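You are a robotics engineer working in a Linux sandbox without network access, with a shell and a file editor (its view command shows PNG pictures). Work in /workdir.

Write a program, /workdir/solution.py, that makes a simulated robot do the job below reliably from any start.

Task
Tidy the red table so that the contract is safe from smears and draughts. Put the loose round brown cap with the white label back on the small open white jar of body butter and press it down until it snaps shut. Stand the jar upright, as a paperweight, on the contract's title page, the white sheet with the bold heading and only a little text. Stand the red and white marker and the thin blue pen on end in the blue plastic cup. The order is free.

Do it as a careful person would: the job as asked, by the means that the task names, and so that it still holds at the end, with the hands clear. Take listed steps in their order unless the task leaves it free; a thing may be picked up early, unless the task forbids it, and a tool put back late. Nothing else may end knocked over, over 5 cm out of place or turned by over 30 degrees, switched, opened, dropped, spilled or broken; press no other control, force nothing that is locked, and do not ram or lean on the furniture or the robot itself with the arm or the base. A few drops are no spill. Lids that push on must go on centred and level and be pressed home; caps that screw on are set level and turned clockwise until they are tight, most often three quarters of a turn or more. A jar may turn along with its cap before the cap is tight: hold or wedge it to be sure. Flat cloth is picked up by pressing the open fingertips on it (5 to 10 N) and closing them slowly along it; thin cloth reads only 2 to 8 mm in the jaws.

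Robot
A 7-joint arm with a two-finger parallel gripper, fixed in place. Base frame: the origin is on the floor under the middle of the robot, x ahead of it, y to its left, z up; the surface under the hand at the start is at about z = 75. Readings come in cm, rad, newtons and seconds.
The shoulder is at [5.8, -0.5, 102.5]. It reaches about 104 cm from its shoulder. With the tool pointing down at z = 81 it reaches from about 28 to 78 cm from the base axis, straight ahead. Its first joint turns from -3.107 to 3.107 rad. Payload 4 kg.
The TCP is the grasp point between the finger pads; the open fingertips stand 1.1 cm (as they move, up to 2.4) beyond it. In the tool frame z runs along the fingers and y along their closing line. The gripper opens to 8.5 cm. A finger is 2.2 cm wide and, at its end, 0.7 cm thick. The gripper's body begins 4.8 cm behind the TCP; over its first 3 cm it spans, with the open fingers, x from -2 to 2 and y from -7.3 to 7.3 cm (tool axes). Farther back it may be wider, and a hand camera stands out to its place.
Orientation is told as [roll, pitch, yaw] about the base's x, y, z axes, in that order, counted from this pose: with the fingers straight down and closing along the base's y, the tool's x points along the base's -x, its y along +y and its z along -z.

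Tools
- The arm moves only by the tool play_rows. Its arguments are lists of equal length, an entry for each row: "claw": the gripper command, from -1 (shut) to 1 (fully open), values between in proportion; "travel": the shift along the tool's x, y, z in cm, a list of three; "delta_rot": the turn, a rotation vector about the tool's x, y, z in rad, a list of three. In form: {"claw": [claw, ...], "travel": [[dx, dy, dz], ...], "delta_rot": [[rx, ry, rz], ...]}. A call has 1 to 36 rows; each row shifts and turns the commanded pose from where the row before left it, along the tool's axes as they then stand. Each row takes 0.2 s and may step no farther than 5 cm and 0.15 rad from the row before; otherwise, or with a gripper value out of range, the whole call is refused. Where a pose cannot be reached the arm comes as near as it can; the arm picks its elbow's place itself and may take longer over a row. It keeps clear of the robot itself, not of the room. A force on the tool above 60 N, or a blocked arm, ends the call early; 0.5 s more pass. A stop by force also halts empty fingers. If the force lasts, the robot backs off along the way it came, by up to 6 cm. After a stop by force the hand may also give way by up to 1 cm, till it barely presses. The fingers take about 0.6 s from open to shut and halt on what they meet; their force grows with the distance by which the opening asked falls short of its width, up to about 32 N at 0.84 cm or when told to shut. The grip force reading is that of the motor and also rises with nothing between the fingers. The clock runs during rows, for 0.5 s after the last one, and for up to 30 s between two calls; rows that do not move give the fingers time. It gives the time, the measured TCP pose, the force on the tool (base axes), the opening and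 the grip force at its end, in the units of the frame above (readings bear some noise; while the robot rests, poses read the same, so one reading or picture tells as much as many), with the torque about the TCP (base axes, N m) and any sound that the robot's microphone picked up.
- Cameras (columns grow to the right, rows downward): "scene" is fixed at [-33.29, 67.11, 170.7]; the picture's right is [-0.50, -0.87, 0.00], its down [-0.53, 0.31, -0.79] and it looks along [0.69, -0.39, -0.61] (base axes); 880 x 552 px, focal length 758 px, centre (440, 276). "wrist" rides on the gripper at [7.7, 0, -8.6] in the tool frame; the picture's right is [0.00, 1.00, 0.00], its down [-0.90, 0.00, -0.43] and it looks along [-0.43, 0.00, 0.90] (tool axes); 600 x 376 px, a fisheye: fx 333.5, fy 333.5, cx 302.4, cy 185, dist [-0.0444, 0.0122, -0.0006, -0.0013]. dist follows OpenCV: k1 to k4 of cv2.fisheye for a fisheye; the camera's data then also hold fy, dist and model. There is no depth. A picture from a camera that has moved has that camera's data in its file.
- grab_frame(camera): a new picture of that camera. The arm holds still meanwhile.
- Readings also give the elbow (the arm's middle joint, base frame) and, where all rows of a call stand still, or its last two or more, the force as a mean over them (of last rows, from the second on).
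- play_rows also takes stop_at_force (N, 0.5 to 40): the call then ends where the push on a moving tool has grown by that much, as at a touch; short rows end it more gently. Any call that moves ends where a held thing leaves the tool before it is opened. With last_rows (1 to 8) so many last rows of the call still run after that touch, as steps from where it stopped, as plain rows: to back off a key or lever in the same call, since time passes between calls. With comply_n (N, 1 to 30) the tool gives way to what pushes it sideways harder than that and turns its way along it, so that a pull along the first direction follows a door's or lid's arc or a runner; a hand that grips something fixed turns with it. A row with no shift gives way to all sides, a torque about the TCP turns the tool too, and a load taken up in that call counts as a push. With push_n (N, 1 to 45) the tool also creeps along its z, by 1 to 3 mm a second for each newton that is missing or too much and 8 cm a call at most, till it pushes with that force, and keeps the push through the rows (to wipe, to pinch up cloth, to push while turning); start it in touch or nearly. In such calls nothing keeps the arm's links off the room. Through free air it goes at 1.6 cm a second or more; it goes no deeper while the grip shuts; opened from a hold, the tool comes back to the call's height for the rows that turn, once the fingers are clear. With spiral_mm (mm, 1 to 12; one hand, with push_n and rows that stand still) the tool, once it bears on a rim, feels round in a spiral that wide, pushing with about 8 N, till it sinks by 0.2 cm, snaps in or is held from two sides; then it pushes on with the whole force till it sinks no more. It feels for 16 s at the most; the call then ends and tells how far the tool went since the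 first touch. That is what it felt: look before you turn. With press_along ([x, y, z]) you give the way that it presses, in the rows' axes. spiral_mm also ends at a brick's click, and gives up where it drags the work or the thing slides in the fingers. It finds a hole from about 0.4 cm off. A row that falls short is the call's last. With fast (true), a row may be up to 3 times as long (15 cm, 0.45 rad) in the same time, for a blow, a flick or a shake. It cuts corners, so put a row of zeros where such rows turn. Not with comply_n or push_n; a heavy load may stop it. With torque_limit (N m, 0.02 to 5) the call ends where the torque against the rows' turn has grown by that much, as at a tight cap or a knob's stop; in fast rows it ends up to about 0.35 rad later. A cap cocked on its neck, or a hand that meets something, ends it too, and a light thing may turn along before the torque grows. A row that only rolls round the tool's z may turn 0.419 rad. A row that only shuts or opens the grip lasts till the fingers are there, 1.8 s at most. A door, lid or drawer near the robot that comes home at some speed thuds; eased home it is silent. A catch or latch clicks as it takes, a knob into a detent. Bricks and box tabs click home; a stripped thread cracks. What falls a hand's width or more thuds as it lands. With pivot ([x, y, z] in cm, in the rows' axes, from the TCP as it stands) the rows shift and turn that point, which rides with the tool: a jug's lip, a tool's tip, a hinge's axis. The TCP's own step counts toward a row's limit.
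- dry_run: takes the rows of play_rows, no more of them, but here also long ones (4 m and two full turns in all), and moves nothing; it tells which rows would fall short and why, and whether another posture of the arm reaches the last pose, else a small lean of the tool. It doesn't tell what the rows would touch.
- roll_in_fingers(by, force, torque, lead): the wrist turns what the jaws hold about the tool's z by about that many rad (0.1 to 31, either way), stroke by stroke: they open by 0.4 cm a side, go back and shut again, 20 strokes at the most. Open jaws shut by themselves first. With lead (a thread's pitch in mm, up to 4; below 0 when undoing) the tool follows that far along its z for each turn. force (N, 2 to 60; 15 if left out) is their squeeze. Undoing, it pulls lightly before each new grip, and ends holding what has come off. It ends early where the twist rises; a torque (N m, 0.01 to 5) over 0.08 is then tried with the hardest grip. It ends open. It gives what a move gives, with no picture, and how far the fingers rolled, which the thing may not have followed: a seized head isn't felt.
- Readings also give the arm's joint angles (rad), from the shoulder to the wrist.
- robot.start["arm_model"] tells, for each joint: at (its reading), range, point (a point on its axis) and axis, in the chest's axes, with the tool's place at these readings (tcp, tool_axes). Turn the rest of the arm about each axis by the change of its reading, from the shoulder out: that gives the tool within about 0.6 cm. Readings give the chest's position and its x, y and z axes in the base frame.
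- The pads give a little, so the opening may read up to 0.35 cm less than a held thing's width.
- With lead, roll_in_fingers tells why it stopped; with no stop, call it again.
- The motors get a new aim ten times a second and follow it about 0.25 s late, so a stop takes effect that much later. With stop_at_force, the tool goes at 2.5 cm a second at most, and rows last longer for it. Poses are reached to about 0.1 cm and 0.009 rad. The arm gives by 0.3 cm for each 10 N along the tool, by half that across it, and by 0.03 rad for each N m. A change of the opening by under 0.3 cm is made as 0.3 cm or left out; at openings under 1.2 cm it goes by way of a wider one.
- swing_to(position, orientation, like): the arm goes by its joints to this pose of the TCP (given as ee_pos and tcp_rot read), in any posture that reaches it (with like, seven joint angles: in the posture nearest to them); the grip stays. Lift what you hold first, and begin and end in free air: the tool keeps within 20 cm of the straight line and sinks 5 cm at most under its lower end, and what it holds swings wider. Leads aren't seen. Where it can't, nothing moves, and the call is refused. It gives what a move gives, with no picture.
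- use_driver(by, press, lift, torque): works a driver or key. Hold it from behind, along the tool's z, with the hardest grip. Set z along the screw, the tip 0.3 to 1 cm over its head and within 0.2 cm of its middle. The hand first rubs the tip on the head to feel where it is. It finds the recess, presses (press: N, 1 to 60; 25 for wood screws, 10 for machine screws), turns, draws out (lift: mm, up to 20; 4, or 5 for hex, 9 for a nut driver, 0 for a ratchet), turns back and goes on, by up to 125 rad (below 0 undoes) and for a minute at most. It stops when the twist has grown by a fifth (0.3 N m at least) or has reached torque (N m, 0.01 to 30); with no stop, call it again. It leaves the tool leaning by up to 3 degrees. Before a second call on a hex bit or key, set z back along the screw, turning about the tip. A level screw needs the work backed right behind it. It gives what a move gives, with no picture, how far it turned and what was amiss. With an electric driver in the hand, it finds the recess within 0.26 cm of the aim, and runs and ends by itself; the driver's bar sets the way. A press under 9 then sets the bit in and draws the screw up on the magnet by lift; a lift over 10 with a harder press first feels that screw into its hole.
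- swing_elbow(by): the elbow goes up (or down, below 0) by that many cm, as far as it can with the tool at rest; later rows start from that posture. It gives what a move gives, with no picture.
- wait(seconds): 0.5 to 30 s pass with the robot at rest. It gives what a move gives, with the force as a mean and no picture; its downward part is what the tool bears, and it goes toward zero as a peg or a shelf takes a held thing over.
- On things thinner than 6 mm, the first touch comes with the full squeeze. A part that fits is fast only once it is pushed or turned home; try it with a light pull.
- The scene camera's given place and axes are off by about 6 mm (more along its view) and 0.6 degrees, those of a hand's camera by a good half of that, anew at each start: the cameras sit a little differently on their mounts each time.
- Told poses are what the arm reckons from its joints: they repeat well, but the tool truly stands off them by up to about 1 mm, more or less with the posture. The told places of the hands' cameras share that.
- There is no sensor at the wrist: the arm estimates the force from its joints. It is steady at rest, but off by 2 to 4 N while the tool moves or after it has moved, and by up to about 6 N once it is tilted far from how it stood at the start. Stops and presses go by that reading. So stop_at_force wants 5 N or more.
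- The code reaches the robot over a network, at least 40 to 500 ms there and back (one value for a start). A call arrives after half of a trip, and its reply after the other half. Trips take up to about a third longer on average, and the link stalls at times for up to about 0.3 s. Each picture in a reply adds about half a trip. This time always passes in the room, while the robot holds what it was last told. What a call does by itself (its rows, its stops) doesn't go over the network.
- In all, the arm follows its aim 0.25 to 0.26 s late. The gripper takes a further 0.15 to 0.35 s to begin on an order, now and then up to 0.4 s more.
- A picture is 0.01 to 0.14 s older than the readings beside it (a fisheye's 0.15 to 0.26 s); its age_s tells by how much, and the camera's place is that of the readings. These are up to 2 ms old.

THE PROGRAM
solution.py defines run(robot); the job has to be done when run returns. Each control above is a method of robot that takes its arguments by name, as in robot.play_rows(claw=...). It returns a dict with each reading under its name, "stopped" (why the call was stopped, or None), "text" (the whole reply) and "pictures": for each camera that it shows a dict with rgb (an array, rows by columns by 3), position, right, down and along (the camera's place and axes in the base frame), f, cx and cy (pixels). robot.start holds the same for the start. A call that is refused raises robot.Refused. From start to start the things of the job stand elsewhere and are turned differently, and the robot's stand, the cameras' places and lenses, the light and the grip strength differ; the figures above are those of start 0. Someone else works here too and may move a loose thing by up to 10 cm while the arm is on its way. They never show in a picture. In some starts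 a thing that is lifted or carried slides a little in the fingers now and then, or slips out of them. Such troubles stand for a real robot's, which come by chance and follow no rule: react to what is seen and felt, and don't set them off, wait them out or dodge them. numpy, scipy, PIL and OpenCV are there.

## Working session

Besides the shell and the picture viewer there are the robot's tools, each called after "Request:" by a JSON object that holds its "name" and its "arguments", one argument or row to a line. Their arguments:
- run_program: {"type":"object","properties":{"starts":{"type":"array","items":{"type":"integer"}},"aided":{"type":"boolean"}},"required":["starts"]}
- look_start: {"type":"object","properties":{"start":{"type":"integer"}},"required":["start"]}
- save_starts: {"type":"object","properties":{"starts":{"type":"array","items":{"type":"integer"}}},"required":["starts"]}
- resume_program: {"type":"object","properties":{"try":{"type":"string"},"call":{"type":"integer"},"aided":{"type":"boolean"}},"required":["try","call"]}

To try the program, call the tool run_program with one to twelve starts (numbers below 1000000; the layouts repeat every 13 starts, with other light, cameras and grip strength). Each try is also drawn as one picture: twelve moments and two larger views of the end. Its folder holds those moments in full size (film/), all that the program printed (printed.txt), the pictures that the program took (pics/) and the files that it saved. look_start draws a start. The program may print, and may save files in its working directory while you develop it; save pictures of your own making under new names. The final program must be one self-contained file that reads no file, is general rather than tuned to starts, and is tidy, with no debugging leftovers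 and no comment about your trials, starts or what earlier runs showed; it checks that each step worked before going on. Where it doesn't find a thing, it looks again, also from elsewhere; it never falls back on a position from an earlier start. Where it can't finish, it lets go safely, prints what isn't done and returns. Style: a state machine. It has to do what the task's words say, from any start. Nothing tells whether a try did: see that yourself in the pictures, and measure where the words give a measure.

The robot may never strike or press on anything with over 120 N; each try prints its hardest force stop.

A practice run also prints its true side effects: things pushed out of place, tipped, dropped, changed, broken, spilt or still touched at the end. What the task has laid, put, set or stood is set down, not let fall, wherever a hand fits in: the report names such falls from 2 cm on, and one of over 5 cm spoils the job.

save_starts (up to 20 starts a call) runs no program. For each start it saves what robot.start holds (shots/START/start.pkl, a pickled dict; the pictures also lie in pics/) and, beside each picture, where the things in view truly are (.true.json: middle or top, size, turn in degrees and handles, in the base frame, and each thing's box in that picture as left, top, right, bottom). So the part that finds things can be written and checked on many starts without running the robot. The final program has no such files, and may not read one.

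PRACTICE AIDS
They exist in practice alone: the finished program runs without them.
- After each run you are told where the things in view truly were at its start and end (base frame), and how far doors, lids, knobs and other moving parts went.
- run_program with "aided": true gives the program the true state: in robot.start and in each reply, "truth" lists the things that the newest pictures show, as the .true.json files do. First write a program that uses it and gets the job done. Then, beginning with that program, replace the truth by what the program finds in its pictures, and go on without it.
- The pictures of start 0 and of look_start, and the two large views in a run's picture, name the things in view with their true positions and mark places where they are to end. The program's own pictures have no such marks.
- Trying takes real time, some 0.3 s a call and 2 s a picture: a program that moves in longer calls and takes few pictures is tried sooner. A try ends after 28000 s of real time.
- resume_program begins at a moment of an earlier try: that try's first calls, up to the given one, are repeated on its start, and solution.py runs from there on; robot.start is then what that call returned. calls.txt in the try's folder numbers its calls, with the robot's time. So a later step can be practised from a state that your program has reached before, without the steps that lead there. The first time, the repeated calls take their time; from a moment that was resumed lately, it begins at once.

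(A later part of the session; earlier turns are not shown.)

```bash
cd /workdir; cat src/d_clutter.py src/d_plan.py src/e_hand.py
```

```text
# ---------------------------------------------------------------------------------- obstacles

FLOOR_PLAN = Grid(WORK_AREA, 0.6)
TALLEST = 12.0                      # how high loose things on the table are taken to reach


def posts_of(name, found):
    """A known thing as upright cylinders: rows of x, y, radius, lowest and highest height."""
    if name not in PENS:
        radius = {"open jar": JAR_RADIUS, "cup": CUP_RADIUS}.get(name, CAP_RADIUS)
        return np.array([(*found.place[:2], radius, -1.0, PATTERNS[name].height)])
    size = PENS[name]
    if isinstance(found, Standing):
        end, way = found.foot, found.way
    else:
        way = heading(found.angle)
        end = found.place + size.radius * UP - way * size.length / 2
    spots = end + np.outer(np.linspace(size.radius, size.length - size.radius, 14), way) - TABLE * UP
    return np.array([(x, y, size.radius, z - size.radius, z + size.radius) for x, y, z in spots])


def on_page(page, points, margin=0.0):
    local = np.abs((points - page.place) @ about(2, page.angle))
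    return (local[..., 0] < PAGE_LENGTH / 2 + margin) & (local[..., 1] < PAGE_WIDTH / 2 + margin)


def table_edge(views):
    """The x at which the table begins."""
    redness = np.median(Mosaic(views, FLOOR_PLAN, 0).layer("red"), axis=1)[:len(FLOOR_PLAN.x) // 2]
    return FLOOR_PLAN.x[np.argmax(redness[2:] - redness[:-2]) + 1, 0]


def carve(views, page, posts, edge):
    """How high unknown things may stand: whatever a view sees bare table or the page through is free."""
    bare = [(view.bare_table() * view.open_sight).astype(np.float32) for view in views]

    def free(height):
        points, seen_through = FLOOR_PLAN.points(height), False
        for view, mask in zip(views, bare):
            pixels = view.pixels(points)
            seen_through = seen_through | (view.read(mask, pixels) > 0.5)
            if page:
                seen_through |= on_page(page, view.onto(pixels, 0), 2.5) & view.sees(pixels)
        return seen_through

    levels = np.arange(1.0, TALLEST + 0.5)
    filled = np.array([~free(level - 0.5) for level in levels])
    borne = np.cumsum(filled, axis=0) > 0.6 * levels[:, None, None]
    heights = ((filled & borne) * levels[:, None, None]).max(0)
    heights[FLOOR_PLAN.x < edge + 1.0] = 0
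    for x, y, radius, *_ in itertools.chain(*posts.values()):
        heights[np.hypot(FLOOR_PLAN.x - x, FLOOR_PLAN.y - y) < radius + 0.9] = 0
    return ndimage.grey_opening(heights, 3)


class Clutter:
    """What the hand has to keep clear of: a map of heights, and the known things as cylinders."""

    def __init__(self, heights, posts, edge):
        self.heights, self.posts, self.edge = heights, posts, edge
        solid = heights[..., None] > np.arange(TALLEST + 4) + 0.01
        spacing = (FLOOR_PLAN.step, FLOOR_PLAN.step, 1.0)
        self.field = np.where(solid, 0.4 - ndimage.distance_transform_edt(solid, spacing),
                              ndimage.distance_transform_edt(~solid, spacing) - 0.4)

    @classmethod
    def unseen(cls):
        return cls(np.full(FLOOR_PLAN.x.shape, TALLEST), {}, WORK_AREA[0])

    @classmethod
    def seen_in(cls, views, things):
        posts = {name: posts_of(name, found) for name, found in things.items() if name != "page"}
        edge = table_edge(views)
        return cls(carve(views, things.get("page"), posts, edge), posts, edge)

    def but(self, *names):
        """The same without these known things."""
        other = copy.copy(self)
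        other.posts = {name: posts for name, posts in self.posts.items() if name not in names}
        return other

    def distance(self, points):
        height = points[..., 2] - TABLE
        cells = np.concatenate([FLOOR_PLAN.cell(points), height[..., None]], -1)
        nearest = ndimage.map_coordinates(self.field, np.moveaxis(cells, -1, 0), order=1, mode="nearest")
        nearest += np.maximum(height - (self.field.shape[2] - 1), 0)
        for x, y, radius, low, high in itertools.chain(*self.posts.values()):
            out = np.hypot(points[..., 0] - x, points[..., 1] - y) - radius
            over = np.maximum(height - high, low - height)
            nearest = np.minimum(nearest, np.where((out > 0) & (over > 0), np.hypot(out, over), np.maximum(out, over)))
        return nearest

    def gaps(self, place, axes, balls, table=False):
        """The gap between each of the balls, carried to these poses, and the clutter."""
        centres = place[..., None, :] + balls[:, :3] @ axes.swapaxes(-1, -2)
        distance = self.distance(centres)
        return (np.minimum(distance, centres[..., 2] - TABLE) if table else distance) - balls[:, 3]

    def crowding(self, place, axes, balls):
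        return (np.clip(1.6 - self.gaps(place, axes, balls), 0, None) ** 2).sum(-1)

# ---------------------------------------------------------------------------------- planning

# `anchor` is the held thing's own point in the tool frame (a cap's top, a pen's foot), `load` is
# the thing as balls in that frame, and `width` is what the shut fingers should read.
Grip = namedtuple("Grip", "place axes opening width lean anchor load")
Insertion = namedtuple("Insertion", "facing axes entry seat")

AZIMUTHS = np.radians(np.arange(-180, 180, 15))
HOVER = 9.0
CAP_RISE = 4.49                     # how much higher the cap lies loose on the jar than on the table
JAR_LOOK = (6.5, 5.0)               # from how far behind and above its seat the jar is looked at
CUP_LOOK = 35.0                     # the camera's height for a look at the cup


def combinations(*choices):
    return [column.ravel() for column in np.meshgrid(*choices, indexing="ij")]


def pen_balls(name, foot, way):
    size = PENS[name]
    spots = foot + np.outer(np.linspace(size.radius, size.length - size.radius, 14), way)
    return np.column_stack([spots, np.full(len(spots), size.radius)])


def shifted(balls, by):
    return balls + [*by, 0.0]


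class Planner:
    """Chooses grips and ways by their strain: nearness to the clutter and to the joint limits."""

    def __init__(self, arm, clutter, variety=0.0):
        self.arm, self.clutter, self.variety = arm, clutter, variety

    def reach_strain(self, place, axes):
        room = self.arm.room(place, axes)
        return np.where(room > 0.04, 14 * (0.5 - room) ** 2, np.inf)

    def strain(self, places, axes, opening, clutter):
        return sum(clutter.crowding(place, axes, hand_balls(opening)) + self.reach_strain(place, axes) / len(places)
                   for place in places)

    def best(self, strain, what):
        """The least strained choice; after failures some chance is mixed in, so that tries differ."""
        choice = int(np.argmin(strain + self.variety * np.random.default_rng().random(len(strain))))
        if not strain[choice] < 60:
            raise Trouble(f"there is no room or reach to {what}")
        return choice

    def turn_strain(self, place, azimuth):
        return 0.15 * wrap(azimuth - self.arm.azimuth(place)) ** 2

    # ---- the cap and the jar, both held by the cap's rim

    def round_strain(self, top, azimuth, lean, depth, names):
        """The strain of holding a cap whose top is at `top`, with the TCP `depth` before that."""
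        axes = tool_axes(azimuth, lean)
        place = top + axes[..., 2] * depth[..., None] - 0.4 * UP
        strain = self.strain([place, place + 5 * UP], axes, FULL_OPEN, self.clutter.but(*names))
        return strain + self.turn_strain(place, azimuth), place, axes

    def round_grip(self, name, found, goal, leans):
        """A grip on the cap, loose or on the jar, with which it can also be brought to `goal`."""
        top = at_height(found.place, PATTERNS[name].height)
        lean, azimuth = combinations(leans, AZIMUTHS)
        fingertips = (0.35 - 1.1 * np.sin(lean)) / np.cos(lean) if name == "cap" else np.full_like(lean, 1.5)
        depth = fingertips - finger_reach(2 * CAP_RADIUS)
        strain, places, axes = self.round_strain(top, azimuth, lean, depth, [name])
        later = self.round_strain(goal, azimuth, lean, depth, [name, "open jar"])[0].reshape(len(leans), -1).min(1)
        k = self.best(strain + np.repeat(later + 0.7 * np.arange(len(leans)), len(AZIMUTHS)), f"take the {name}")
        below = [0.45] if name == "cap" else [0.45, 2.5, SHUT_JAR_HEIGHT - 0.5]
        spots = np.vstack([circle(top - drop * UP, CAP_RADIUS - 0.5, 10) for drop in below])
        load = np.column_stack([(spots - places[k]) @ axes[k], np.full(len(spots), 0.5)])
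        return Grip(places[k], axes[k], FULL_OPEN, 2 * CAP_RADIUS, lean[k], (top - places[k]) @ axes[k], load)

    def round_pose(self, grip, top):
        """The pose that brings the held cap's top to `top`."""
        axes = tool_axes(AZIMUTHS, grip.lean)
        places = top - axes @ grip.anchor
        strain = self.strain([places, places + 5 * UP], axes, FULL_OPEN, self.clutter.but("open jar"))
        k = self.best(strain + self.turn_strain(places, AZIMUTHS), "set it down")
        return places[k], axes[k]

    def tops(self):
        """The clutter's heights with the known things drawn in."""
        tops = self.clutter.heights.copy()
        for x, y, radius, _, high in itertools.chain(*self.clutter.posts.values()):
            tops = np.maximum(tops, high * (np.hypot(FLOOR_PLAN.x - x, FLOOR_PLAN.y - y) < radius + 0.3))
        return tops

    def free_spot(self, near):
        """A place on the table near this one with room for the hand."""
        room = ndimage.distance_transform_edt((self.tops() == 0) & (FLOOR_PLAN.x > self.clutter.edge), FLOOR_PLAN.step)
        reach = np.hypot(FLOOR_PLAN.x - self.arm.shoulder[0], FLOOR_PLAN.y - self.arm.shoulder[1])
        way = np.hypot(FLOOR_PLAN.x - near[0], FLOOR_PLAN.y - near[1])
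        cell = np.unravel_index(np.argmax(np.minimum(room, 9) - 0.1 * way - np.abs(reach - 50).clip(14)), room.shape)
        return at_height(FLOOR_PLAN.place(cell), 0)

    def low_way(self, start, goal):
        """Places from start to goal that lead round the taller things."""
        disc = cv2.getStructuringElement(cv2.MORPH_ELLIPSE, (25, 25))
        toll = 1 + 0.6 * np.clip(cv2.dilate(self.tops(), disc) - 2, 0, None) + 5 * (FLOOR_PLAN.x < self.clutter.edge + 5)
        toll = cv2.blur(toll, (5, 5))[::2, ::2]
        index = np.arange(toll.size).reshape(toll.shape)
        links = [(index[:-1], index[1:], 1), (index[:, :-1], index[:, 1:], 1),
                 (index[:-1, :-1], index[1:, 1:], 2 ** 0.5), (index[:-1, 1:], index[1:, :-1], 2 ** 0.5)]
        here, there, length = (np.concatenate([np.broadcast_to(link[k], link[0].shape).ravel() for link in links])
                               for k in range(3))
        graph = coo_matrix((length * (toll.flat[here] + toll.flat[there]), (here, there)), (toll.size,) * 2)
        first, last = (np.ravel_multi_index((FLOOR_PLAN.cell(p) / 2).round().astype(int), toll.shape, mode="clip")
                       for p in (start, goal))
        onward = dijkstra(graph, directed=False, indices=last, return_predecessors=True)[1]
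        cells = [first]
        while cells[-1] != last:
            cells.append(onward[cells[-1]])
        way = FLOOR_PLAN.place(2 * np.column_stack(np.unravel_index(cells, toll.shape)))
        return np.vstack([start[:2], ndimage.uniform_filter1d(way, 5, axis=0, mode="nearest")[2:-2:2], goal[:2]])

    def carriage(self, grip, start, goal, lowest):
        """Poses that carry a level load from pose to pose, as low as is safe but not under `lowest`."""
        way = self.low_way(start[0], goal[0])
        turns = [wrap(azimuth_of(axes[:, 0]) - self.arm.azimuth(place)) for place, axes in (start, goal)]
        count = max(len(way), int(abs(turns[1] - turns[0]) / 0.15) + 2)
        way = np.column_stack([np.interp(np.linspace(1, len(way), count), np.arange(len(way)) + 1, c) for c in way.T])
        places = np.column_stack([way, np.full(count, lowest)])
        axes = tool_axes(self.arm.azimuth(places) + np.linspace(*turns, count), grip.lean)
        balls = np.vstack([hand_balls(grip.width), grip.load])
        for _ in range(16):
            places[:, 2] += self.clutter.gaps(places, axes, balls).min(-1) < 0.9
        places[:, 2] = ndimage.maximum_filter1d(places[:, 2], 3)
        if self.arm.room(places, axes).min() < 0:
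            raise Trouble("the way for the load is out of reach")
        return list(zip(places, axes))

    # ---- the pens, held near one end with the camera behind it

    def pen_grip(self, name, found, cup):
        size, thin = PENS[name], name == "pen"
        leans, tilts = ([0.3, 0.2, 0.38], [0, -0.12, 0.12]) if thin else ([0.45, 0.3, 0.6], [0, -0.18, 0.18, -0.35, 0.35])
        lengths = size.length - np.array([3.2, 2.2, 4.4])
        lean, length, flip, tilt = combinations(leans, lengths, [0, 1], tilts)
        way = heading(found.angle + np.pi * flip)                   # toward the end that becomes the foot
        axes = turn(way * tilt[:, None]) @ tool_axes(azimuth_of(-way), -lean)
        foot = found.place + size.radius * UP + way * size.length / 2
        opening = 2 * size.radius + 2.0
        corner = 0.95 * np.sin(lean) + (opening / 2 + 0.3) * np.abs(np.sin(tilt))
        depth = (size.radius - corner) / -axes[:, 2, 2] - finger_reach(opening)
        places = foot - way * length[:, None] + axes[..., 2] * depth[:, None]
        strain = self.strain([places, places + 4 * UP, places + HOVER * UP], axes, opening, self.clutter.but(name))
        strain += 4 * np.abs(lean - leans[0]) + 0.3 * np.abs(length - lengths[0]) + 8 * np.abs(tilt) + 9 * thin * flip
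        strain += self.turn_strain(places, azimuth_of(-way))
        for _ in range(6):
            k = self.best(strain, f"take the {name}")
            anchor = (foot[k] - places[k]) @ axes[k]
            grip = Grip(places[k], axes[k], opening, 2 * size.radius, lean[k], anchor,
                        pen_balls(name, anchor, -way[k] @ axes[k]))
            try:
                self.insertion(name, grip, cup)
                return grip
            except Trouble:
                strain[(lean == lean[k]) & (length == length[k])] = np.inf
        raise Trouble(f"there is no way to stand the {name} in the cup")

    def insertion(self, name, grip, cup, facings=AZIMUTHS):
        """How the held pen goes into the cup, to stand there leaning a little on the rim."""
        radius = PENS[name].radius
        facing, aside, slant = combinations(facings, [0, -0.8, 0.8, -1.6, 1.6, -2.3, 2.3], [0.16, 0.11])
        outward = heading(facing + aside)
        axes = turn(np.cross(UP, outward) * slant[:, None]) @ tool_axes(facing, np.pi / 2 - grip.lean)
        foot = CUP_MOUTH - radius - 0.08 - (CUP_HEIGHT - CUP_FLOOR) * np.tan(slant)
        seat = at_height(cup.place, CUP_FLOOR) + outward * foot[:, None] - axes @ grip.anchor
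        entry = seat - outward * (foot[:, None] - 0.7) + (CUP_HEIGHT - CUP_FLOOR + 1.2) * UP
        look_axes = tool_axes(facing, CAMERA_LEAN)
        look = at_height(cup.place, CUP_LOOK) - look_axes @ CAMERA_IN_TOOL
        others = self.clutter.but(name)
        strain = self.strain([entry, seat, seat - 5 * axes[..., 2]], axes, 2 * radius + 1.4, others)
        between = turn(Rotation.from_matrix(axes @ look_axes.swapaxes(-1, -2)).as_rotvec() / 2) @ look_axes
        for place, pose in (((look + entry) / 2, between), (entry, axes), ((entry + seat) / 2, axes), (seat, axes)):
            strain += 3 * (np.clip(0.8 - others.but("cup").gaps(place, pose, grip.load), 0, None) ** 2).sum(-1)
        strain += self.reach_strain((look + entry) / 2, between) + self.turn_strain(seat, facing)
        wrist_bend = np.abs(self.arm.joints(seat, axes, 0.0)[0][:, 5])
        strain += 0.5 * np.abs(np.abs(aside) - 0.8) + 8 * (0.16 - slant) + 6 * np.clip(0.4 - wrist_bend, 0, None)
        k = self.best(strain, f"stand the {name} in the cup")
        return Insertion(facing[k], axes[k], entry[k], seat[k])

# ---------------------------------------------------------------------------------- motion

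NO_LOAD = np.zeros((0, 4))


class Hand:
    """The robot's controls in terms of poses in the base frame."""

    def __init__(self, robot):
        self.robot, self.arm = robot, Arm(robot.start)
        self.claw = 1.0
        self.optics = Optics()
        self.load, self.load_width = NO_LOAD, None
        self.note(robot.start)

    def note(self, reply):
        self.place = np.array(reply["ee_pos"], float)
        self.axes = Rotation.from_euler("xyz", reply["tcp_rot"]).as_matrix() @ POINTING_DOWN
        self.joints = np.array(reply["joint angles"], float)
        self.opening = reply["gripper_width"]
        self.stopped = bool(reply.get("stopped"))
        self.heard = str(reply.get("heard") or "")

    def balls(self):
        return np.vstack([hand_balls(self.opening), self.load])

    def look(self):
        return View(self.robot.grab_frame(camera="wrist")["pictures"]["wrist"], self.opening, self.optics)

    def play(self, shifts, turns, **options):
        self.note(self.robot.play_rows(claw=[self.claw] * len(shifts), travel=np.asarray(shifts).tolist(),
                                       delta_rot=np.asarray(turns).tolist(), **options))

    def stay(self, rows=3, **options):
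        self.play(np.zeros((rows, 3)), np.zeros((rows, 3)), **options)

    def open_to(self, opening):
        self.claw = float(np.clip(2 * opening / FULL_OPEN - 1, -1, 1))
        self.stay()

    def grasp(self, grip):
        self.open_to(0.0)
        self.load, self.load_width = grip.load, grip.width
        if not self.keeps_load():
            raise Trouble(f"the fingers shut to {self.opening:.1f} cm, not to about {grip.width:.1f}")

    def keeps_load(self):
        return self.load_width is None or abs(self.opening - self.load_width) < 0.38

    def release(self, opening):
        self.load, self.load_width = NO_LOAD, None
        self.open_to(min(self.opening + 0.4, opening))
        self.open_to(opening)

    def follow(self, poses, step=3.0, **options):
        """Go through the poses in straight lines; tells whether that ended without a stop."""
        rows, place, axes = [], self.place, self.axes
        for next_place, next_axes in poses:
            shift, spin = next_place - place, rotvec_of(axes.T @ next_axes)
            count = int(max(np.linalg.norm(shift) / step, np.linalg.norm(spin) / 0.1)) + 1
            rows += [(place + shift * k / count, axes @ turn(spin * k / count)) for k in range(1, count + 1)]
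            place, axes = next_place, next_axes
        for first in range(0, len(rows), 36):
            part = [(self.place, self.axes)] + rows[first:first + 36]
            steps = [(a[1].T @ (b[0] - a[0]), rotvec_of(a[1].T @ b[1])) for a, b in zip(part, part[1:])]
            self.play(*zip(*steps), **options)
            if not self.keeps_load():
                raise Trouble("the thing slipped out of the fingers")
            if self.stopped:
                return False
            if np.linalg.norm(self.place - part[-1][0]) > 1.0 or turn_between(self.axes, part[-1][1]) > 0.04:
                raise Trouble("the arm fell short of a pose")
        return True

    def move(self, place, axes=None, step=3.0, **options):
        if not self.follow([(place, self.axes if axes is None else axes)], step, **options):
            raise Trouble("the hand was stopped on its way")

    def set_down(self, place, slack=0.5):
        """Lower the hand to where it should touch, and feel for that; tells by how much higher it did."""
        self.follow([(place + slack * UP, self.axes)], 0.5, stop_at_force=8)
        for _ in range(3):
            if self.follow([(place - 1.4 * UP, self.axes)], 0.12, stop_at_force=5):
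                raise Trouble("nothing was felt under the hand")
            if self.place[2] - place[2] < slack:
                break
        return self.place[2] - place[2]

    def rise_to(self, level):
        if self.place[2] < level - 0.5:
            self.move(self.arm.drawn_in(np.array([*self.place[:2], level]), self.axes))

    def travel(self, place, axes, clutter):
        """Go to a pose in free air by the joints, as low as the clutter allows."""
        for level in min(self.place[2], place[2]) + np.array([0, 5, 10, 16, 23, 30]):
            self.rise_to(level)
            over = self.arm.drawn_in(np.array([*place[:2], level]), axes) if level > place[2] else place
            route = np.linspace(self.joints, self.arm.posture(over, axes), 24)
            if clutter.gaps(*self.arm.pose(route), self.balls(), table=True).min() > 3.0:
                break
        else:
            raise Trouble("there is no free way for the arm")
        places, turns = self.arm.pose(route)
        places[-1], turns[-1] = over, axes
        legs = int(np.abs(route[-1] - route[0])[:6].max() / 1.0) + 1
        for leg in np.array_split(np.arange(len(route)), legs):
            if not self.swing(places[leg[-1]], turns[leg[-1]], route[leg[-1]]):
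                self.follow(zip(places[leg], turns[leg]))
            if self.stopped or not self.keeps_load():
                raise Trouble("the arm was stopped or lost its load on the way")
        if np.linalg.norm(place - self.place) > 0.3:
            self.move(place, axes)

    def swing(self, place, axes, posture):
        """Tells whether the robot took the order."""
        angles = Rotation.from_matrix(axes @ POINTING_DOWN).as_euler("xyz")
        try:
            self.note(self.robot.swing_to(position=place.tolist(), orientation=angles.tolist(), like=posture.tolist()))
        except self.robot.Refused:
            return False
        return True

    def view_from(self, camera, azimuth, clutter):
        """A picture straight down from this place of the camera."""
        axes = tool_axes(azimuth, CAMERA_LEAN)
        self.travel(self.arm.drawn_in(camera - axes @ CAMERA_IN_TOOL, axes), axes, clutter)
        return self.look()
```

```bash
cd /workdir; cat src/f_job.py dev/spy.py dev/mk.sh dev/data.py dev/t_plan.py
```

```text
# ---------------------------------------------------------------------------------- the job

class State(Enum):
    CALIBRATE = auto()
    SURVEY = auto()
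    SEARCH = auto()
    CHOOSE = auto()
    TAKE_CAP = auto()
    FIT_CAP = auto()
    PRESS_CAP = auto()
    TAKE_JAR = auto()
    SET_JAR = auto()
    TAKE_PEN = auto()
    STAND_PEN = auto()
    RECOVER = auto()
    FINISH = auto()
    END = auto()


# Camera stations: reach from the shoulder, azimuth in degrees, height over the table.
SURVEY_STATIONS = [(46, -38, 47), (68, -28, 47), (56, -10, 47), (70, 3, 47), (56, 20, 47), (68, 35, 47),
                   (44, 36, 47), (41, 0, 47)]
SEARCH_STATIONS = [(38, -55, 36), (58, -45, 36), (72, -14, 36), (74, 18, 36), (60, 45, 38), (34, 45, 36),
                   (50, 8, 34), (34, -15, 36)]
GOALS = {"cap": "the cap is not snapped onto the jar", "jar": "the jar does not stand on the title page",
         "marker": "the marker does not stand in the cup", "pen": "the pen does not stand in the cup"}
MOST_TRIES, MOST_SEARCHES, MOST_TROUBLES = 5, 3, 20


class Job:
    """One method for each state; each returns the next state, or raises Trouble."""

    def __init__(self, robot):
        self.hand = Hand(robot)
        self.arm = self.hand.arm
        self.clutter = Clutter.unseen()
        self.views, self.things = [], {}
        self.goal = self.grip = None
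        self.snapped = False
        self.tries, self.searches, self.troubles = Counter(), 0, 0

    def run(self):
        state = State.CALIBRATE
        while state is not State.END:
            try:
                state = getattr(self, state.name.lower())()
            except (Trouble, self.hand.robot.Refused) as trouble:
                print(f"{state.name}: {trouble}")
                self.troubles += 1
                state = State.FINISH if state is State.RECOVER and self.troubles > MOST_TROUBLES else State.RECOVER

    @property
    def planner(self):
        return Planner(self.arm, self.clutter, variety=1.5 * max(self.tries[self.goal] - 1, 0))

    # ---- looking

    def tour(self, stations):
        views = []
        for reach, degrees, height in stations:
            azimuth = np.radians(degrees)
            camera = at_height(self.arm.shoulder + reach * heading(azimuth), height)
            views.append(self.hand.view_from(camera, azimuth, self.clutter))
        return views

    def calibrate(self):
        self.views = self.tour(SURVEY_STATIONS)
        camera = at_height(self.arm.shoulder + 47 * heading(-0.17), 27)
        near = [self.hand.view_from(camera, azimuth, self.clutter) for azimuth in (-2.45, -0.95, 0.65, 2.15)]
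        self.hand.optics = calibrate(self.views + near)
        return State.CHOOSE

    def survey(self):
        self.views = self.tour(SURVEY_STATIONS)
        return State.CHOOSE

    def search(self):
        self.searches += 1
        self.views = self.tour([(reach + 2 * self.searches, degrees, height) for reach, degrees, height in SEARCH_STATIONS])
        return State.CHOOSE

    def take_stock(self):
        views = self.views
        things = {name: find(views, name) for name in ("page", "cup", "shut jar")}
        if not things["shut jar"]:
            things.update({name: find(views, name) for name in ("open jar", "cap")})
        for name in PENS:
            standing = things["cup"] and search_standing(views, name, things["cup"])
            things[name] = standing if standing and standing.score > 0.3 else find(views, name)
        self.things = {name: found for name, found in things.items() if found}
        self.clutter = Clutter.seen_in(views, self.things)
        self.snapped &= "open jar" not in self.things or "cap" not in self.things

    def undone(self):
        jar, page = self.things.get("shut jar"), self.things.get("page")
        done = {"cap": jar and self.snapped, "jar": jar and page and gap_between(jar.place, page.place) < 4.0,
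                **{name: isinstance(self.things.get(name), Standing) for name in PENS}}
        return [goal for goal in GOALS if not done[goal]]

    def choose(self):
        self.take_stock()
        needs = {"cap": {"shut jar"} if "shut jar" in self.things else {"cap", "open jar"},
                 "jar": {"shut jar", "page"}, **{name: {name, "cup"} for name in PENS}}
        goals = [goal for goal in self.undone() if self.tries[goal] < MOST_TRIES and (goal != "jar" or self.snapped)]
        for goal in goals:
            if needs[goal] <= set(self.things):
                self.goal = goal
                self.tries[goal] += 1
                return {"cap": State.TAKE_CAP, "jar": State.TAKE_JAR}.get(goal, State.TAKE_PEN)
            if self.searches < MOST_SEARCHES:
                return State.SEARCH
        return State.FINISH

    def note(self, name, found):
        self.things[name] = found
        self.clutter.posts[name] = posts_of(name, found)

    def sight(self, view, name):
        """The thing in this view, near where it was seen last."""
        found = find([view], name, square(self.things[name].place, 12))
        if found and name in RIMS:
            rim = rim_of(view, name, found.place)
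            if rim.share > 0.6 and abs(rim.radius - RIMS[name]) < 0.15:
                found = found._replace(place=at_height(rim.centre, 0))
        return found

    def look_down_on(self, name):
        for aside in (0, -7, 7):
            place = self.things[name].place
            azimuth = self.arm.azimuth(place) + (1.2 if gap_between(place, self.arm.shoulder) < 40 else 0.0)
            camera = at_height(place, 28 + abs(aside)) + [0, aside, 0]
            found = self.sight(self.hand.view_from(camera, azimuth, self.clutter), name)
            if found:
                return self.note(name, found)
        raise Trouble(f"the {name} is not where it was seen")

    # ---- taking

    def take(self, name, plan):
        """Grasp a thing, after a last look from just above it has shown that it is still in place."""
        hand = self.hand
        for _ in range(3):
            self.look_down_on(name)
            known = self.things[name]
            grip = plan(known)
            hand.open_to(grip.opening)
            above = self.arm.drawn_in(grip.place + HOVER * UP, grip.axes)
            hand.travel(above, grip.axes, self.clutter)
            hand.move(grip.place + 3.4 * UP, grip.axes, stop_at_force=10)
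            seen = self.sight(hand.look(), name)
            if seen and gap_between(seen.place, known.place) < 0.8 and abs(np.sin(seen.angle - known.angle)) < 0.1:
                break
            hand.move(above)
            hand.open_to(FULL_OPEN)
            self.note(name, seen or known)
        else:
            raise Trouble(f"the {name} was not seen between the fingers")
        if name in PENS:
            if hand.set_down(grip.place) > 0.5:
                raise Trouble(f"the fingers met something beside the {name}")
            hand.move(hand.place + 0.17 * UP)
        else:
            hand.move(grip.place, step=0.5, stop_at_force=8)
        self.grip = grip._replace(place=hand.place, anchor=grip.anchor + (grip.place - hand.place) @ grip.axes)
        hand.grasp(self.grip)
        self.clutter = self.clutter.but(name)

    def carry(self, pose, lift):
        """Carry the cap or the jar to a pose, at least `lift` above where it stood."""
        hand = self.hand
        poses = self.planner.carriage(self.grip, (hand.place, hand.axes), pose, self.grip.place[2] + lift)
        hand.move(poses[0][0], step=1.0)
        if not hand.follow(poses[1:]):
            raise Trouble("the hand was stopped on its way")

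    def leave(self, opening):
        """Let go and draw the fingers back along themselves."""
        hand = self.hand
        hand.release(opening)
        hand.move(hand.place - 5 * hand.axes[:, 2], step=1.0)
        hand.rise_to(hand.place[2] + 8)
        hand.open_to(FULL_OPEN)

    # ---- the cap

    def take_cap(self):
        name = "shut jar" if "shut jar" in self.things else "cap"
        seat = at_height(self.things.get("open jar", self.things[name]).place, CAP_RISE + CAP_HEIGHT)
        self.take(name, lambda found: self.planner.round_grip(name, found, seat, [0.0, 0.1, 0.2]))
        return State.FIT_CAP if name == "cap" else State.PRESS_CAP

    def label_in_hand(self, view):
        """Where the held cap's middle is; it has to lie level."""
        top = self.hand.place + self.hand.axes @ self.grip.anchor
        found = find([view], "cap", square(top, 2.0), top[2] - TABLE)
        label = found and rim_of(view, "cap", found.place, top[2] - TABLE)
        if not label or label.share < 0.5 or label.oval > 0.08:
            raise Trouble("the cap does not lie level in the fingers")
        view.hide(circle(label.centre, CAP_RADIUS + 0.2))
        return label.centre

    def fit_cap(self):
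        hand = self.hand
        for _ in range(3):
            known = self.things["open jar"]
            seat, axes = self.planner.round_pose(self.grip, at_height(known.place, CAP_RISE + CAP_HEIGHT))
            self.carry((seat - JAR_LOOK[0] * heading(azimuth_of(axes[:, 0])), axes), CAP_RISE + 1.5)
            hand.rise_to(seat[2] + JAR_LOOK[1])
            view = hand.look()
            label = self.label_in_hand(view)
            jar = self.sight(view, "open jar")
            if not jar:
                raise Trouble("the jar is not where it was seen")
            self.note("open jar", jar)
            if gap_between(jar.place, known.place) < 1.5:
                break
        else:
            raise Trouble("the jar does not stay in its place")
        seat = np.array([*(hand.place + jar.place - label)[:2], seat[2]])
        hand.move(np.array([*seat[:2], hand.place[2]]))
        if abs(hand.set_down(seat, 0.8)) > 0.8:
            raise Trouble("the cap did not come to lie on the jar")
        return State.PRESS_CAP

    def press_cap(self):
        hand = self.hand
        down = (-UP @ hand.axes).tolist()
        for options in ({"push_n": 25}, {"push_n": 32, "spiral_mm": 4}):
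            hand.stay(8, press_along=down, **options)
            if "snap" in hand.heard:
                self.snapped = True
                hand.move(hand.place + 0.3 * UP)
                self.leave(FULL_OPEN)
                return State.SURVEY
            hand.move(hand.place + 0.7 * UP)
        raise Trouble("the cap did not snap")

    # ---- the jar

    def take_jar(self):
        top = at_height(self.things["page"].place, SHUT_JAR_HEIGHT)
        self.take("shut jar", lambda found: self.planner.round_grip("shut jar", found, top, [0.35, 0.5, 0.2, 0.65]))
        return State.SET_JAR

    def set_jar(self):
        place, axes = self.planner.round_pose(self.grip, at_height(self.things["page"].place, SHUT_JAR_HEIGHT + 0.1))
        self.carry((place, axes), 3.2)
        if self.hand.set_down(place, 0.8) > 0.8:
            raise Trouble("the jar did not come to stand on the page")
        self.leave(FULL_OPEN)
        return State.SURVEY

    # ---- the pens

    def take_pen(self):
        self.take(self.goal, lambda found: self.planner.pen_grip(self.goal, found, self.things["cup"]))
        self.hand.move(self.hand.place + 3 * UP, step=1.0)
        self.hand.rise_to(self.grip.place[2] + HOVER)
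        return State.STAND_PEN

    def stand_pen(self):
        hand, name = self.hand, self.goal
        for _ in range(3):
            known = self.things["cup"]
            facing = self.planner.insertion(name, self.grip, known).facing
            cup = self.sight(hand.view_from(at_height(known.place, CUP_LOOK), facing, self.clutter), "cup")
            if not cup:
                raise Trouble("the cup is not where it was seen")
            self.note("cup", cup)
            for other, found in self.things.items():
                if isinstance(found, Standing):
                    self.note(other, found._replace(foot=found.foot + cup.place - known.place))
            if gap_between(cup.place, known.place) < 2.0:
                break
        else:
            raise Trouble("the cup does not stay in its place")
        way = self.planner.insertion(name, self.grip, cup, [facing])
        hand.move(way.entry, way.axes, step=1.5)
        if abs(hand.set_down(way.seat, 0.6)) > 0.6:
            raise Trouble(f"the {name} did not come to stand on the cup's floor")
        self.leave(self.grip.width + 1.4)
        return State.SURVEY

    # ---- ending

    def put_back(self):
        """Lay or stand what is held on the table again."""
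        hand, grip = self.hand, self.grip
        if self.goal in PENS:
            hand.rise_to(TABLE + 24)
            hand.travel(self.arm.drawn_in(grip.place + HOVER * UP, grip.axes), grip.axes, self.clutter)
            hand.move(grip.place + 3 * UP, stop_at_force=10)
            hand.set_down(grip.place)
        else:
            hand.move(hand.place + 1.5 * UP)
            spot = self.planner.free_spot(hand.place)
            place, axes = self.planner.round_pose(grip, at_height(spot, CAP_HEIGHT))
            self.carry((place, axes), max(TABLE + SHUT_JAR_HEIGHT + 5 - grip.place[2], 0.0))
            self.snapped = hand.set_down(place, 5.0) > 3.5
        self.leave(grip.opening)

    def recover(self):
        hand = self.hand
        if hand.load_width and hand.keeps_load():
            self.put_back()
        else:
            hand.release(min(hand.opening + 1.5, FULL_OPEN))
            hand.rise_to(TABLE + 22)
            hand.open_to(FULL_OPEN)
        return State.FINISH if self.troubles > MOST_TROUBLES else State.SURVEY

    def finish(self):
        for goal in self.undone():
            print("Not done:", GOALS[goal])
        return State.END


def run(robot):
    Job(robot).run()


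# ======================================================================= development only
import pickle, traceback, time as _time
_NAMES = {'cap': 'jar cap', 'shut jar': 'jar cap', 'open jar': 'body butter jar', 'cup': 'plastic cup', 'marker': 'marker pen', 'pen': 'pen', 'page': 'title contract sheet'}
class Spy:
    def __init__(s, robot):
        s.robot = robot; s.start = robot.start; s.Refused = robot.Refused; s.log = []; s.truth = {}; s.last = robot.start; s.job = None; s.tag = ''; s.n = 0
        s.take(robot.start)
    def take(s, r):
        for t in r.get('truth', []) or []: s.truth[t['name']] = t
        if 'ee_pos' in r: s.last = r
    def __getattr__(s, n):
        def call(**k):
            s.n += 1
            try: r = getattr(s.robot, n)(**k)
            except s.Refused as e: print('   refused', s.n, n, str(e)[:80]); raise
            s.take(r)
            if r.get('stopped') or r.get('heard') or 'out of reach' in r['text']:
                print('   call', s.n, r.get('clock'), n, r.get('ee_pos'), 'w', r.get('gripper_width'), 'F', r.get('wrist_force'), str(r.get('stopped'))[:90], r.get('heard'), 'SHORT' * ('out of reach' in r['text']))
            if n == 'grab_frame':
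                j = s.job; g = j.grip
                pic = dict(r['pictures'][k['camera']]); pic['rgb'] = cv2.imencode('.png', pic['rgb'])[1]
                s.log.append(dict(tag=s.tag, n=s.n, goal=j.goal, pic=pic, ee=s.last['ee_pos'], rot=s.last['tcp_rot'], w=s.last['gripper_width'], truth=dict(s.truth), fresh=[t['name'] for t in r.get('truth', []) or []], grip=tuple(g) if g and j.hand.load_width else None))
            return r
        return call
def run(robot):
    np.set_printoptions(precision=2, suppress=True, linewidth=200)
    spy = Spy(robot); job = spy.job = Job(spy)
    def wrap_state(name):
        f = getattr(job, name)
        def g():
            spy.tag = name; t = _time.process_time()
            r = f()
            if name == 'choose':
                print('stock', spy.n, spy.last['clock'], ' | '.join(f"{k} {v.score:.2f} " + (f"lean {np.degrees(np.arccos(v.way[2])):.0f}" if isinstance(v, Standing) else str(v.place[:2])) for k, v in job.things.items()), '->', r.name, job.goal)
            if name.startswith('take_'):
                G = job.grip; print('  ', name, spy.n, 'w', job.hand.opening, 'lean %.2f' % G.lean, 'anchor', G.anchor, 'az %.0f' % np.degrees(azimuth_of(G.axes[:, 0])), 'tilt %.2f' % G.axes[2, 1])
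            return r
        setattr(job, name, g)
    for st in State:
        if st is not State.END: wrap_state(st.name.lower())
    sd = job.hand.set_down
    def set_down(*a, **k):
        r = sd(*a, **k); print('   set_down %.2f' % r); return r
    job.hand.set_down = set_down
    try: job.run()
    except Exception: traceback.print_exc(file=__import__('sys').stdout)
    print('end', spy.n, spy.last['clock'], 'cpu %.0f' % _time.process_time())
    pickle.dump(dict(log=spy.log, optics=tuple(job.hand.optics)), open('log.pkl', 'wb'))
#!/bin/bash
cd /workdir; bash dev/build.sh
if [ "$1" = final ]; then cp dev/sol.py solution.py; else cat dev/sol.py dev/spy.py > solution.py; fi
python3 -m pyflakes dev/sol.py 2>/dev/null; python3 -c "import ast;ast.parse(open('solution.py').read())"; wc -l dev/sol.py
import sys, pickle, glob, numpy as np, cv2, subprocess, time
from PIL import Image
sys.path.insert(0,'/workdir/dev')
subprocess.run(['bash','/workdir/dev/build.sh'])
from sol import *
import sol
np.set_printoptions(precision=2,suppress=True,linewidth=160)
RUNS=sorted(glob.glob('/workdir/runs/01[01]_start*'),key=lambda s:s[-3:])
try: MOUNTS=pickle.load(open('/workdir/dev/mounts.pkl','rb'))
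except Exception: MOUNTS={}
def load(d):
    L=pickle.load(open(d+'/log.pkl','rb')); m=Optics(*MOUNTS[d]) if d in MOUNTS else Optics()
    for e in L: e['v']=View(e['pic'],e['w'],m)
    return L, L[-1]['truth']
def tagged(L,*t): return [e['v'] for e in L if e['tag'] in t]
def save(ims,cols,name='m',scale=1):
    ims=[np.clip(i,0,255).astype(np.uint8) for i in ims]; ims=[np.dstack([i]*3) if i.ndim==2 else i for i in ims]
    if scale!=1: ims=[cv2.resize(i,None,fx=scale,fy=scale,interpolation=cv2.INTER_AREA if scale<1 else cv2.INTER_CUBIC) for i in ims]
    while len(ims)%cols: ims.append(ims[0]*0)
    Image.fromarray(np.vstack([np.hstack(ims[i:i+cols]) for i in range(0,len(ims),cols)])).save(f'/workdir/pics/{name}.png')
N={'cap':'jar cap','open jar':'body butter jar','cup':'plastic cup','marker':'marker pen','pen':'pen','page':'title contract sheet'}
OLD=sorted(glob.glob('/workdir/runs/004_start*'))
def signs_at(V,n,place,angle):
    p=PATTERNS[n]; m=Mosaic(V,Grid(square(place,22),0.1),p.height); out=[]
    def mean(l,z):
        c=np.rint(m.grid.cell(place+z@about(2,angle).T)).astype(int); return m.layer(l)[c[:,0],c[:,1]].mean()
    for s in p.signs:
        d=[mean(s.layer,s.zone)-o for o in ([mean(s.layer,z) for z in s.others] or [0])]
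        out.append(min(d) if s.full>s.none else max(d))
    return np.array(out)
def false_best(V,n,place,r=None):
    best=None; r=r or (8 if n=='page' else 9 if n in PENS else 3)
    x0,x1,y0,y1=WORK_AREA
    for a in ((x0,place[0]-r,y0,y1),(place[0]+r,x1,y0,y1),(place[0]-r,place[0]+r,y0,place[1]-r),(place[0]-r,place[0]+r,place[1]+r,y1)):
        if a[1]-a[0]>1 and a[3]-a[2]>1:
            f=search(V,n,a)
            if best is None or f.score>best.score: best=f
    return best
from data import *
st=pickle.load(open('/workdir/shots/0/start.pkl','rb')); A=Arm(st)
for d in RUNS:
    L,T=load(d); V=tagged(L,'survey'); F={k:Find(*v) for k,v in pickle.load(open(d+'/scene.pkl','rb'))[0].items()}
    C=Clutter.seen_in(V,F); pickle.dump((C.heights,C.edge),open(d+'/clutter.pkl','wb')); out=f'{d[-3:]} edge {C.edge:.0f}'; t=time.time()
    az=lambda R,p: np.degrees(wrap(azimuth_of(R[:,0])-A.azimuth(p)))
    def rep(P,p,R,o,*names): return f'az{az(R,p):.0f} gap{P.clutter.but(*names).gaps(p,R,hand_balls(o)).min():.1f} room{A.room(p,R):.2f}'
    try:
        P=Planner(A,C); seat=at_height(F['open jar'].place,5.41); g=P.round_grip('cap',F['cap'],seat,[0,.1,.2]); out+=f'\n  cap lean{g.lean} z{g.place[2]:.2f} '+rep(P,g.place,g.axes,8.5,'cap')
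        P.clutter=C=C.but('cap'); p,R=P.round_pose(g,seat); w=P.carriage(g,(g.place,g.axes),(p-6.5*heading(azimuth_of(R[:,0])),R),g.place[2]+6); out+=' -> '+rep(P,p,R,8.5,'open jar')+f' top{max(x[0][2] for x in w)-g.place[2]:.0f}'
        P.clutter=C=C.but('open jar'); top=at_height(F['page'].place,5.3); g=P.round_grip('shut jar',F['open jar'],top,[.35,.5,.2,.65]); out+=f' | jar lean{g.lean} '+rep(P,g.place,g.axes,8.5)
        p,R=P.round_pose(g,top); w=P.carriage(g,(g.place,g.axes),(p,R),g.place[2]+3.2); out+=' -> '+rep(P,p,R,8.5)+f' top{max(x[0][2] for x in w)-g.place[2]:.0f}'
        for n in PENS:
            g=P.pen_grip(n,F[n],F['cup']); u=g.axes@g.anchor
            out+=f'\n  {n} lean{g.lean} g{-g.anchor[0]/np.cos(g.lean):.1f} tilt{g.axes[2,1]:.2f} capdown{int(u@heading(F[n].angle)>0)} '+rep(P,g.place,g.axes,g.opening,n)
            P.clutter=C=C.but(n); I=P.insertion(n,g,F['cup']); way=I.axes@unit(g.load[-1,:3]-g.load[0,:3])
            out+=' -> '+rep(P,I.seat,I.axes,g.width+1.4)+f' psi{np.degrees(wrap(azimuth_of(way)-I.facing)):.0f} pengap{C.but("cup").gaps(I.seat,I.axes,g.load).min():.1f} q{A.posture(I.seat,I.axes)}'
            C.posts[n]=posts_of(n,Standing(I.seat+I.axes@g.anchor,way,1))
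    except Trouble as e: out+=' TROUBLE '+str(e)
    print(out, round(time.time()-t,1))
```

View /workdir/start0/pics/000_scene.png

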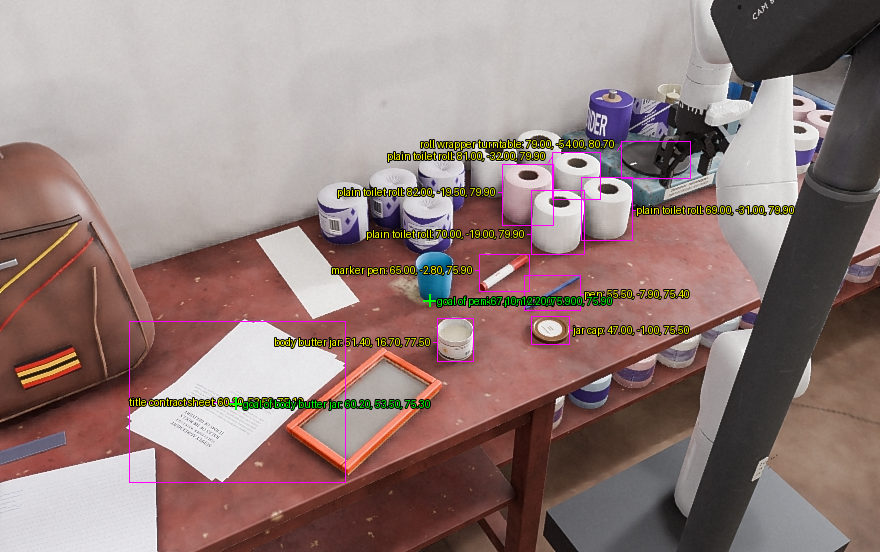

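Request:
{"name": "run_program", "arguments": {
  "starts": [0],
  "aided": true
}}

```text
start 0: the program ran to its end; ended at 792 s after 360 calls; force stops 0; side effects: none; picture: runs/012_start0/film.png
truly, at the start (base frame, cm): body butter jar middle [51.4, 16.7, 77.5], turned 169.0 degrees; title contract sheet middle [60.2, 53.5, 75.1], its own corners [[57.9, 35.5, 75.1], [76.4, 45.3, 75.1], [62.5, 71.5, 75.1], [44.0, 61.7, 75.0]], 100% lying open; marker pen middle [65.0, -2.8, 75.9], turned -74.0 degrees; cup blue top [67.1, 12.2, 75.9], turned -47.0 degrees; pen middle [55.5, -7.9, 75.4], turned 101.0 degrees; plain toilet roll middle [69.0, -31.0, 79.9], turned 0.0 degrees; plain toilet roll middle [70.0, -19.0, 79.9], turned -150.0 degrees; plain toilet roll middle [81.0, -32.0, 79.9], turned 70.0 degrees; jar cap middle [47.0, -1.0, 75.5], turned 0.0 degrees; plain toilet roll middle [82.0, -19.5, 79.9], turned -80.0 degrees; roll wrapper turntable middle [79.0, -54.0, 80.7], turned to 0.0 degrees (shut 0.0, open 360.0)
truly, at the end (base frame, cm): body butter jar middle [61.0, 53.7, 77.5], turned -161.0 degrees; title contract sheet middle [60.2, 53.5, 75.1], its own corners [[57.9, 35.5, 75.1], [76.4, 45.3, 75.1], [62.5, 71.5, 75.1], [44.0, 61.7, 75.0]], 100% lying open; marker pen middle [65.0, -2.8, 75.9], turned -74.0 degrees; cup blue top [67.1, 12.2, 75.9], turned -47.0 degrees; pen middle [69.8, 13.6, 83.6], turned -148.0 degrees; plastic cup middle [67.1, 12.2, 78.8], turned -47.0 degrees; plain toilet roll middle [70.0, -19.0, 79.9], turned -150.0 degrees
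truly, parts that move: roll wrapper turntable turns from 0 (shut) to 360 (open) degrees: 0 at the start, 0 to 0 on the way, 0 at the end
e commanded po None 
   set_down -0.02
   call 44 110.6 play_rows [51.44, 16.74, 81.07] w 7.21 F [-4.3, -3.6, 25.5] None snap 
stock 66 145.5 page 1.05 [61.  53.7] | cup 1.00 [67.08 12.35] | shut jar 1.05 [51.48 16.78] | marker 0.96 [65.19 -2.58] | pen 1.05 [55.61 -7.84] -> TAKE_JAR jar
   take_jar 74 w 7.16 lean 0.35 anchor [ 0.06  0.09 -0.37] az 15 tilt 0.00
   call 78 179.4 play_rows [61.03, 53.8, 80.05] w 7.16 F [2.1, 0.2, 0.9] stopped in row 13: the force on the tool changed by as much as was asked; the commanded po None 
   set_down 0.02
stock 100 216.3 page 1.12 [61.35 53.4 ] | cup 1.01 [67.15 12.28] | shut jar 1.01 [60.94 53.68] | marker 0.95 [65.26 -2.58] | pen 1.05 [55.61 -7.84] -> TAKE_PEN marker
TAKE_PEN: the marker was not seen between the fingers
stock 144 313.9 page 1.12 [61.5 53.7] | cup 1.02 [67.15 12.35] | shut jar 1.02 [60.92 53.68] | marker 0.96 [65.26 -2.58] | pen 1.04 [55.54 -7.84] -> TAKE_PEN marker
TAKE_PEN: the marker was not seen between the fingers
stock 188 412.0 page 1.10 [61.35 53.25] | cup 1.01 [67.15 12.35] | shut jar 1.01 [60.92 53.68] | marker 0.96 [65.26 -2.58] | pen 1.04 [55.61 -7.84] -> TAKE_PEN marker
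TAKE_PEN: the marker was not seen between the fingers
stock 232 508.4 page 1.11 [61.2 53.4] | cup 1.00 [67.15 12.35] | shut jar 1.01 [60.92 53.61] | marker 0.96 [65.19 -2.58] | pen 1.05 [55.61 -7.84] -> TAKE_PEN marker
TAKE_PEN: the marker was not seen between the fingers
stock 276 608.1 page 1.10 [61.5  53.55] | cup 1.00 [67.15 12.28] | shut jar 1.02 [60.92 53.61] | marker 0.95 [65.19 -2.58] | pen 1.04 [55.61 -7.84] -> TAKE_PEN marker
TAKE_PEN: the marker was not seen between the fingers
stock 320 708.2 page 1.12 [61.35 53.55] | cup 1.00 [67.15 12.35] | shut jar 1.01 [60.92 53.61] | marker 0.95 [65.26 -2.65] | pen 1.04 [55.54 -7.84] -> TAKE_PEN pen
   call 328 733.4 play_rows [56.58, -12.75, 77.56] w 2.81 F [0.4, 0.7, 2.1] stopped in row 8: the force on the tool changed by as much as was asked; the commanded pos None 
   set_down 0.05
   take_pen 332 w 0.72 lean 0.30 anchor [-11.59   0.02   5.93] az -79 tilt 0.00
   call 337 751.8 play_rows [68.28, 14.79, 88.75] w 0.72 F [-0.1, 1.1, 3.4] stopped in row 8: the force on the tool changed by as much as was asked; the commanded pos None 
   set_down -0.01
stock 360 791.3 page 1.11 [61.35 53.25] | cup 1.03 [67.22 12.35] | shut jar 1.01 [60.92 53.68] | marker 0.96 [65.26 -2.58] | pen 0.95 lean 10 -> FINISH pen
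Not done: the marker does not stand in the cup
end 360 791.3 cpu 76
```

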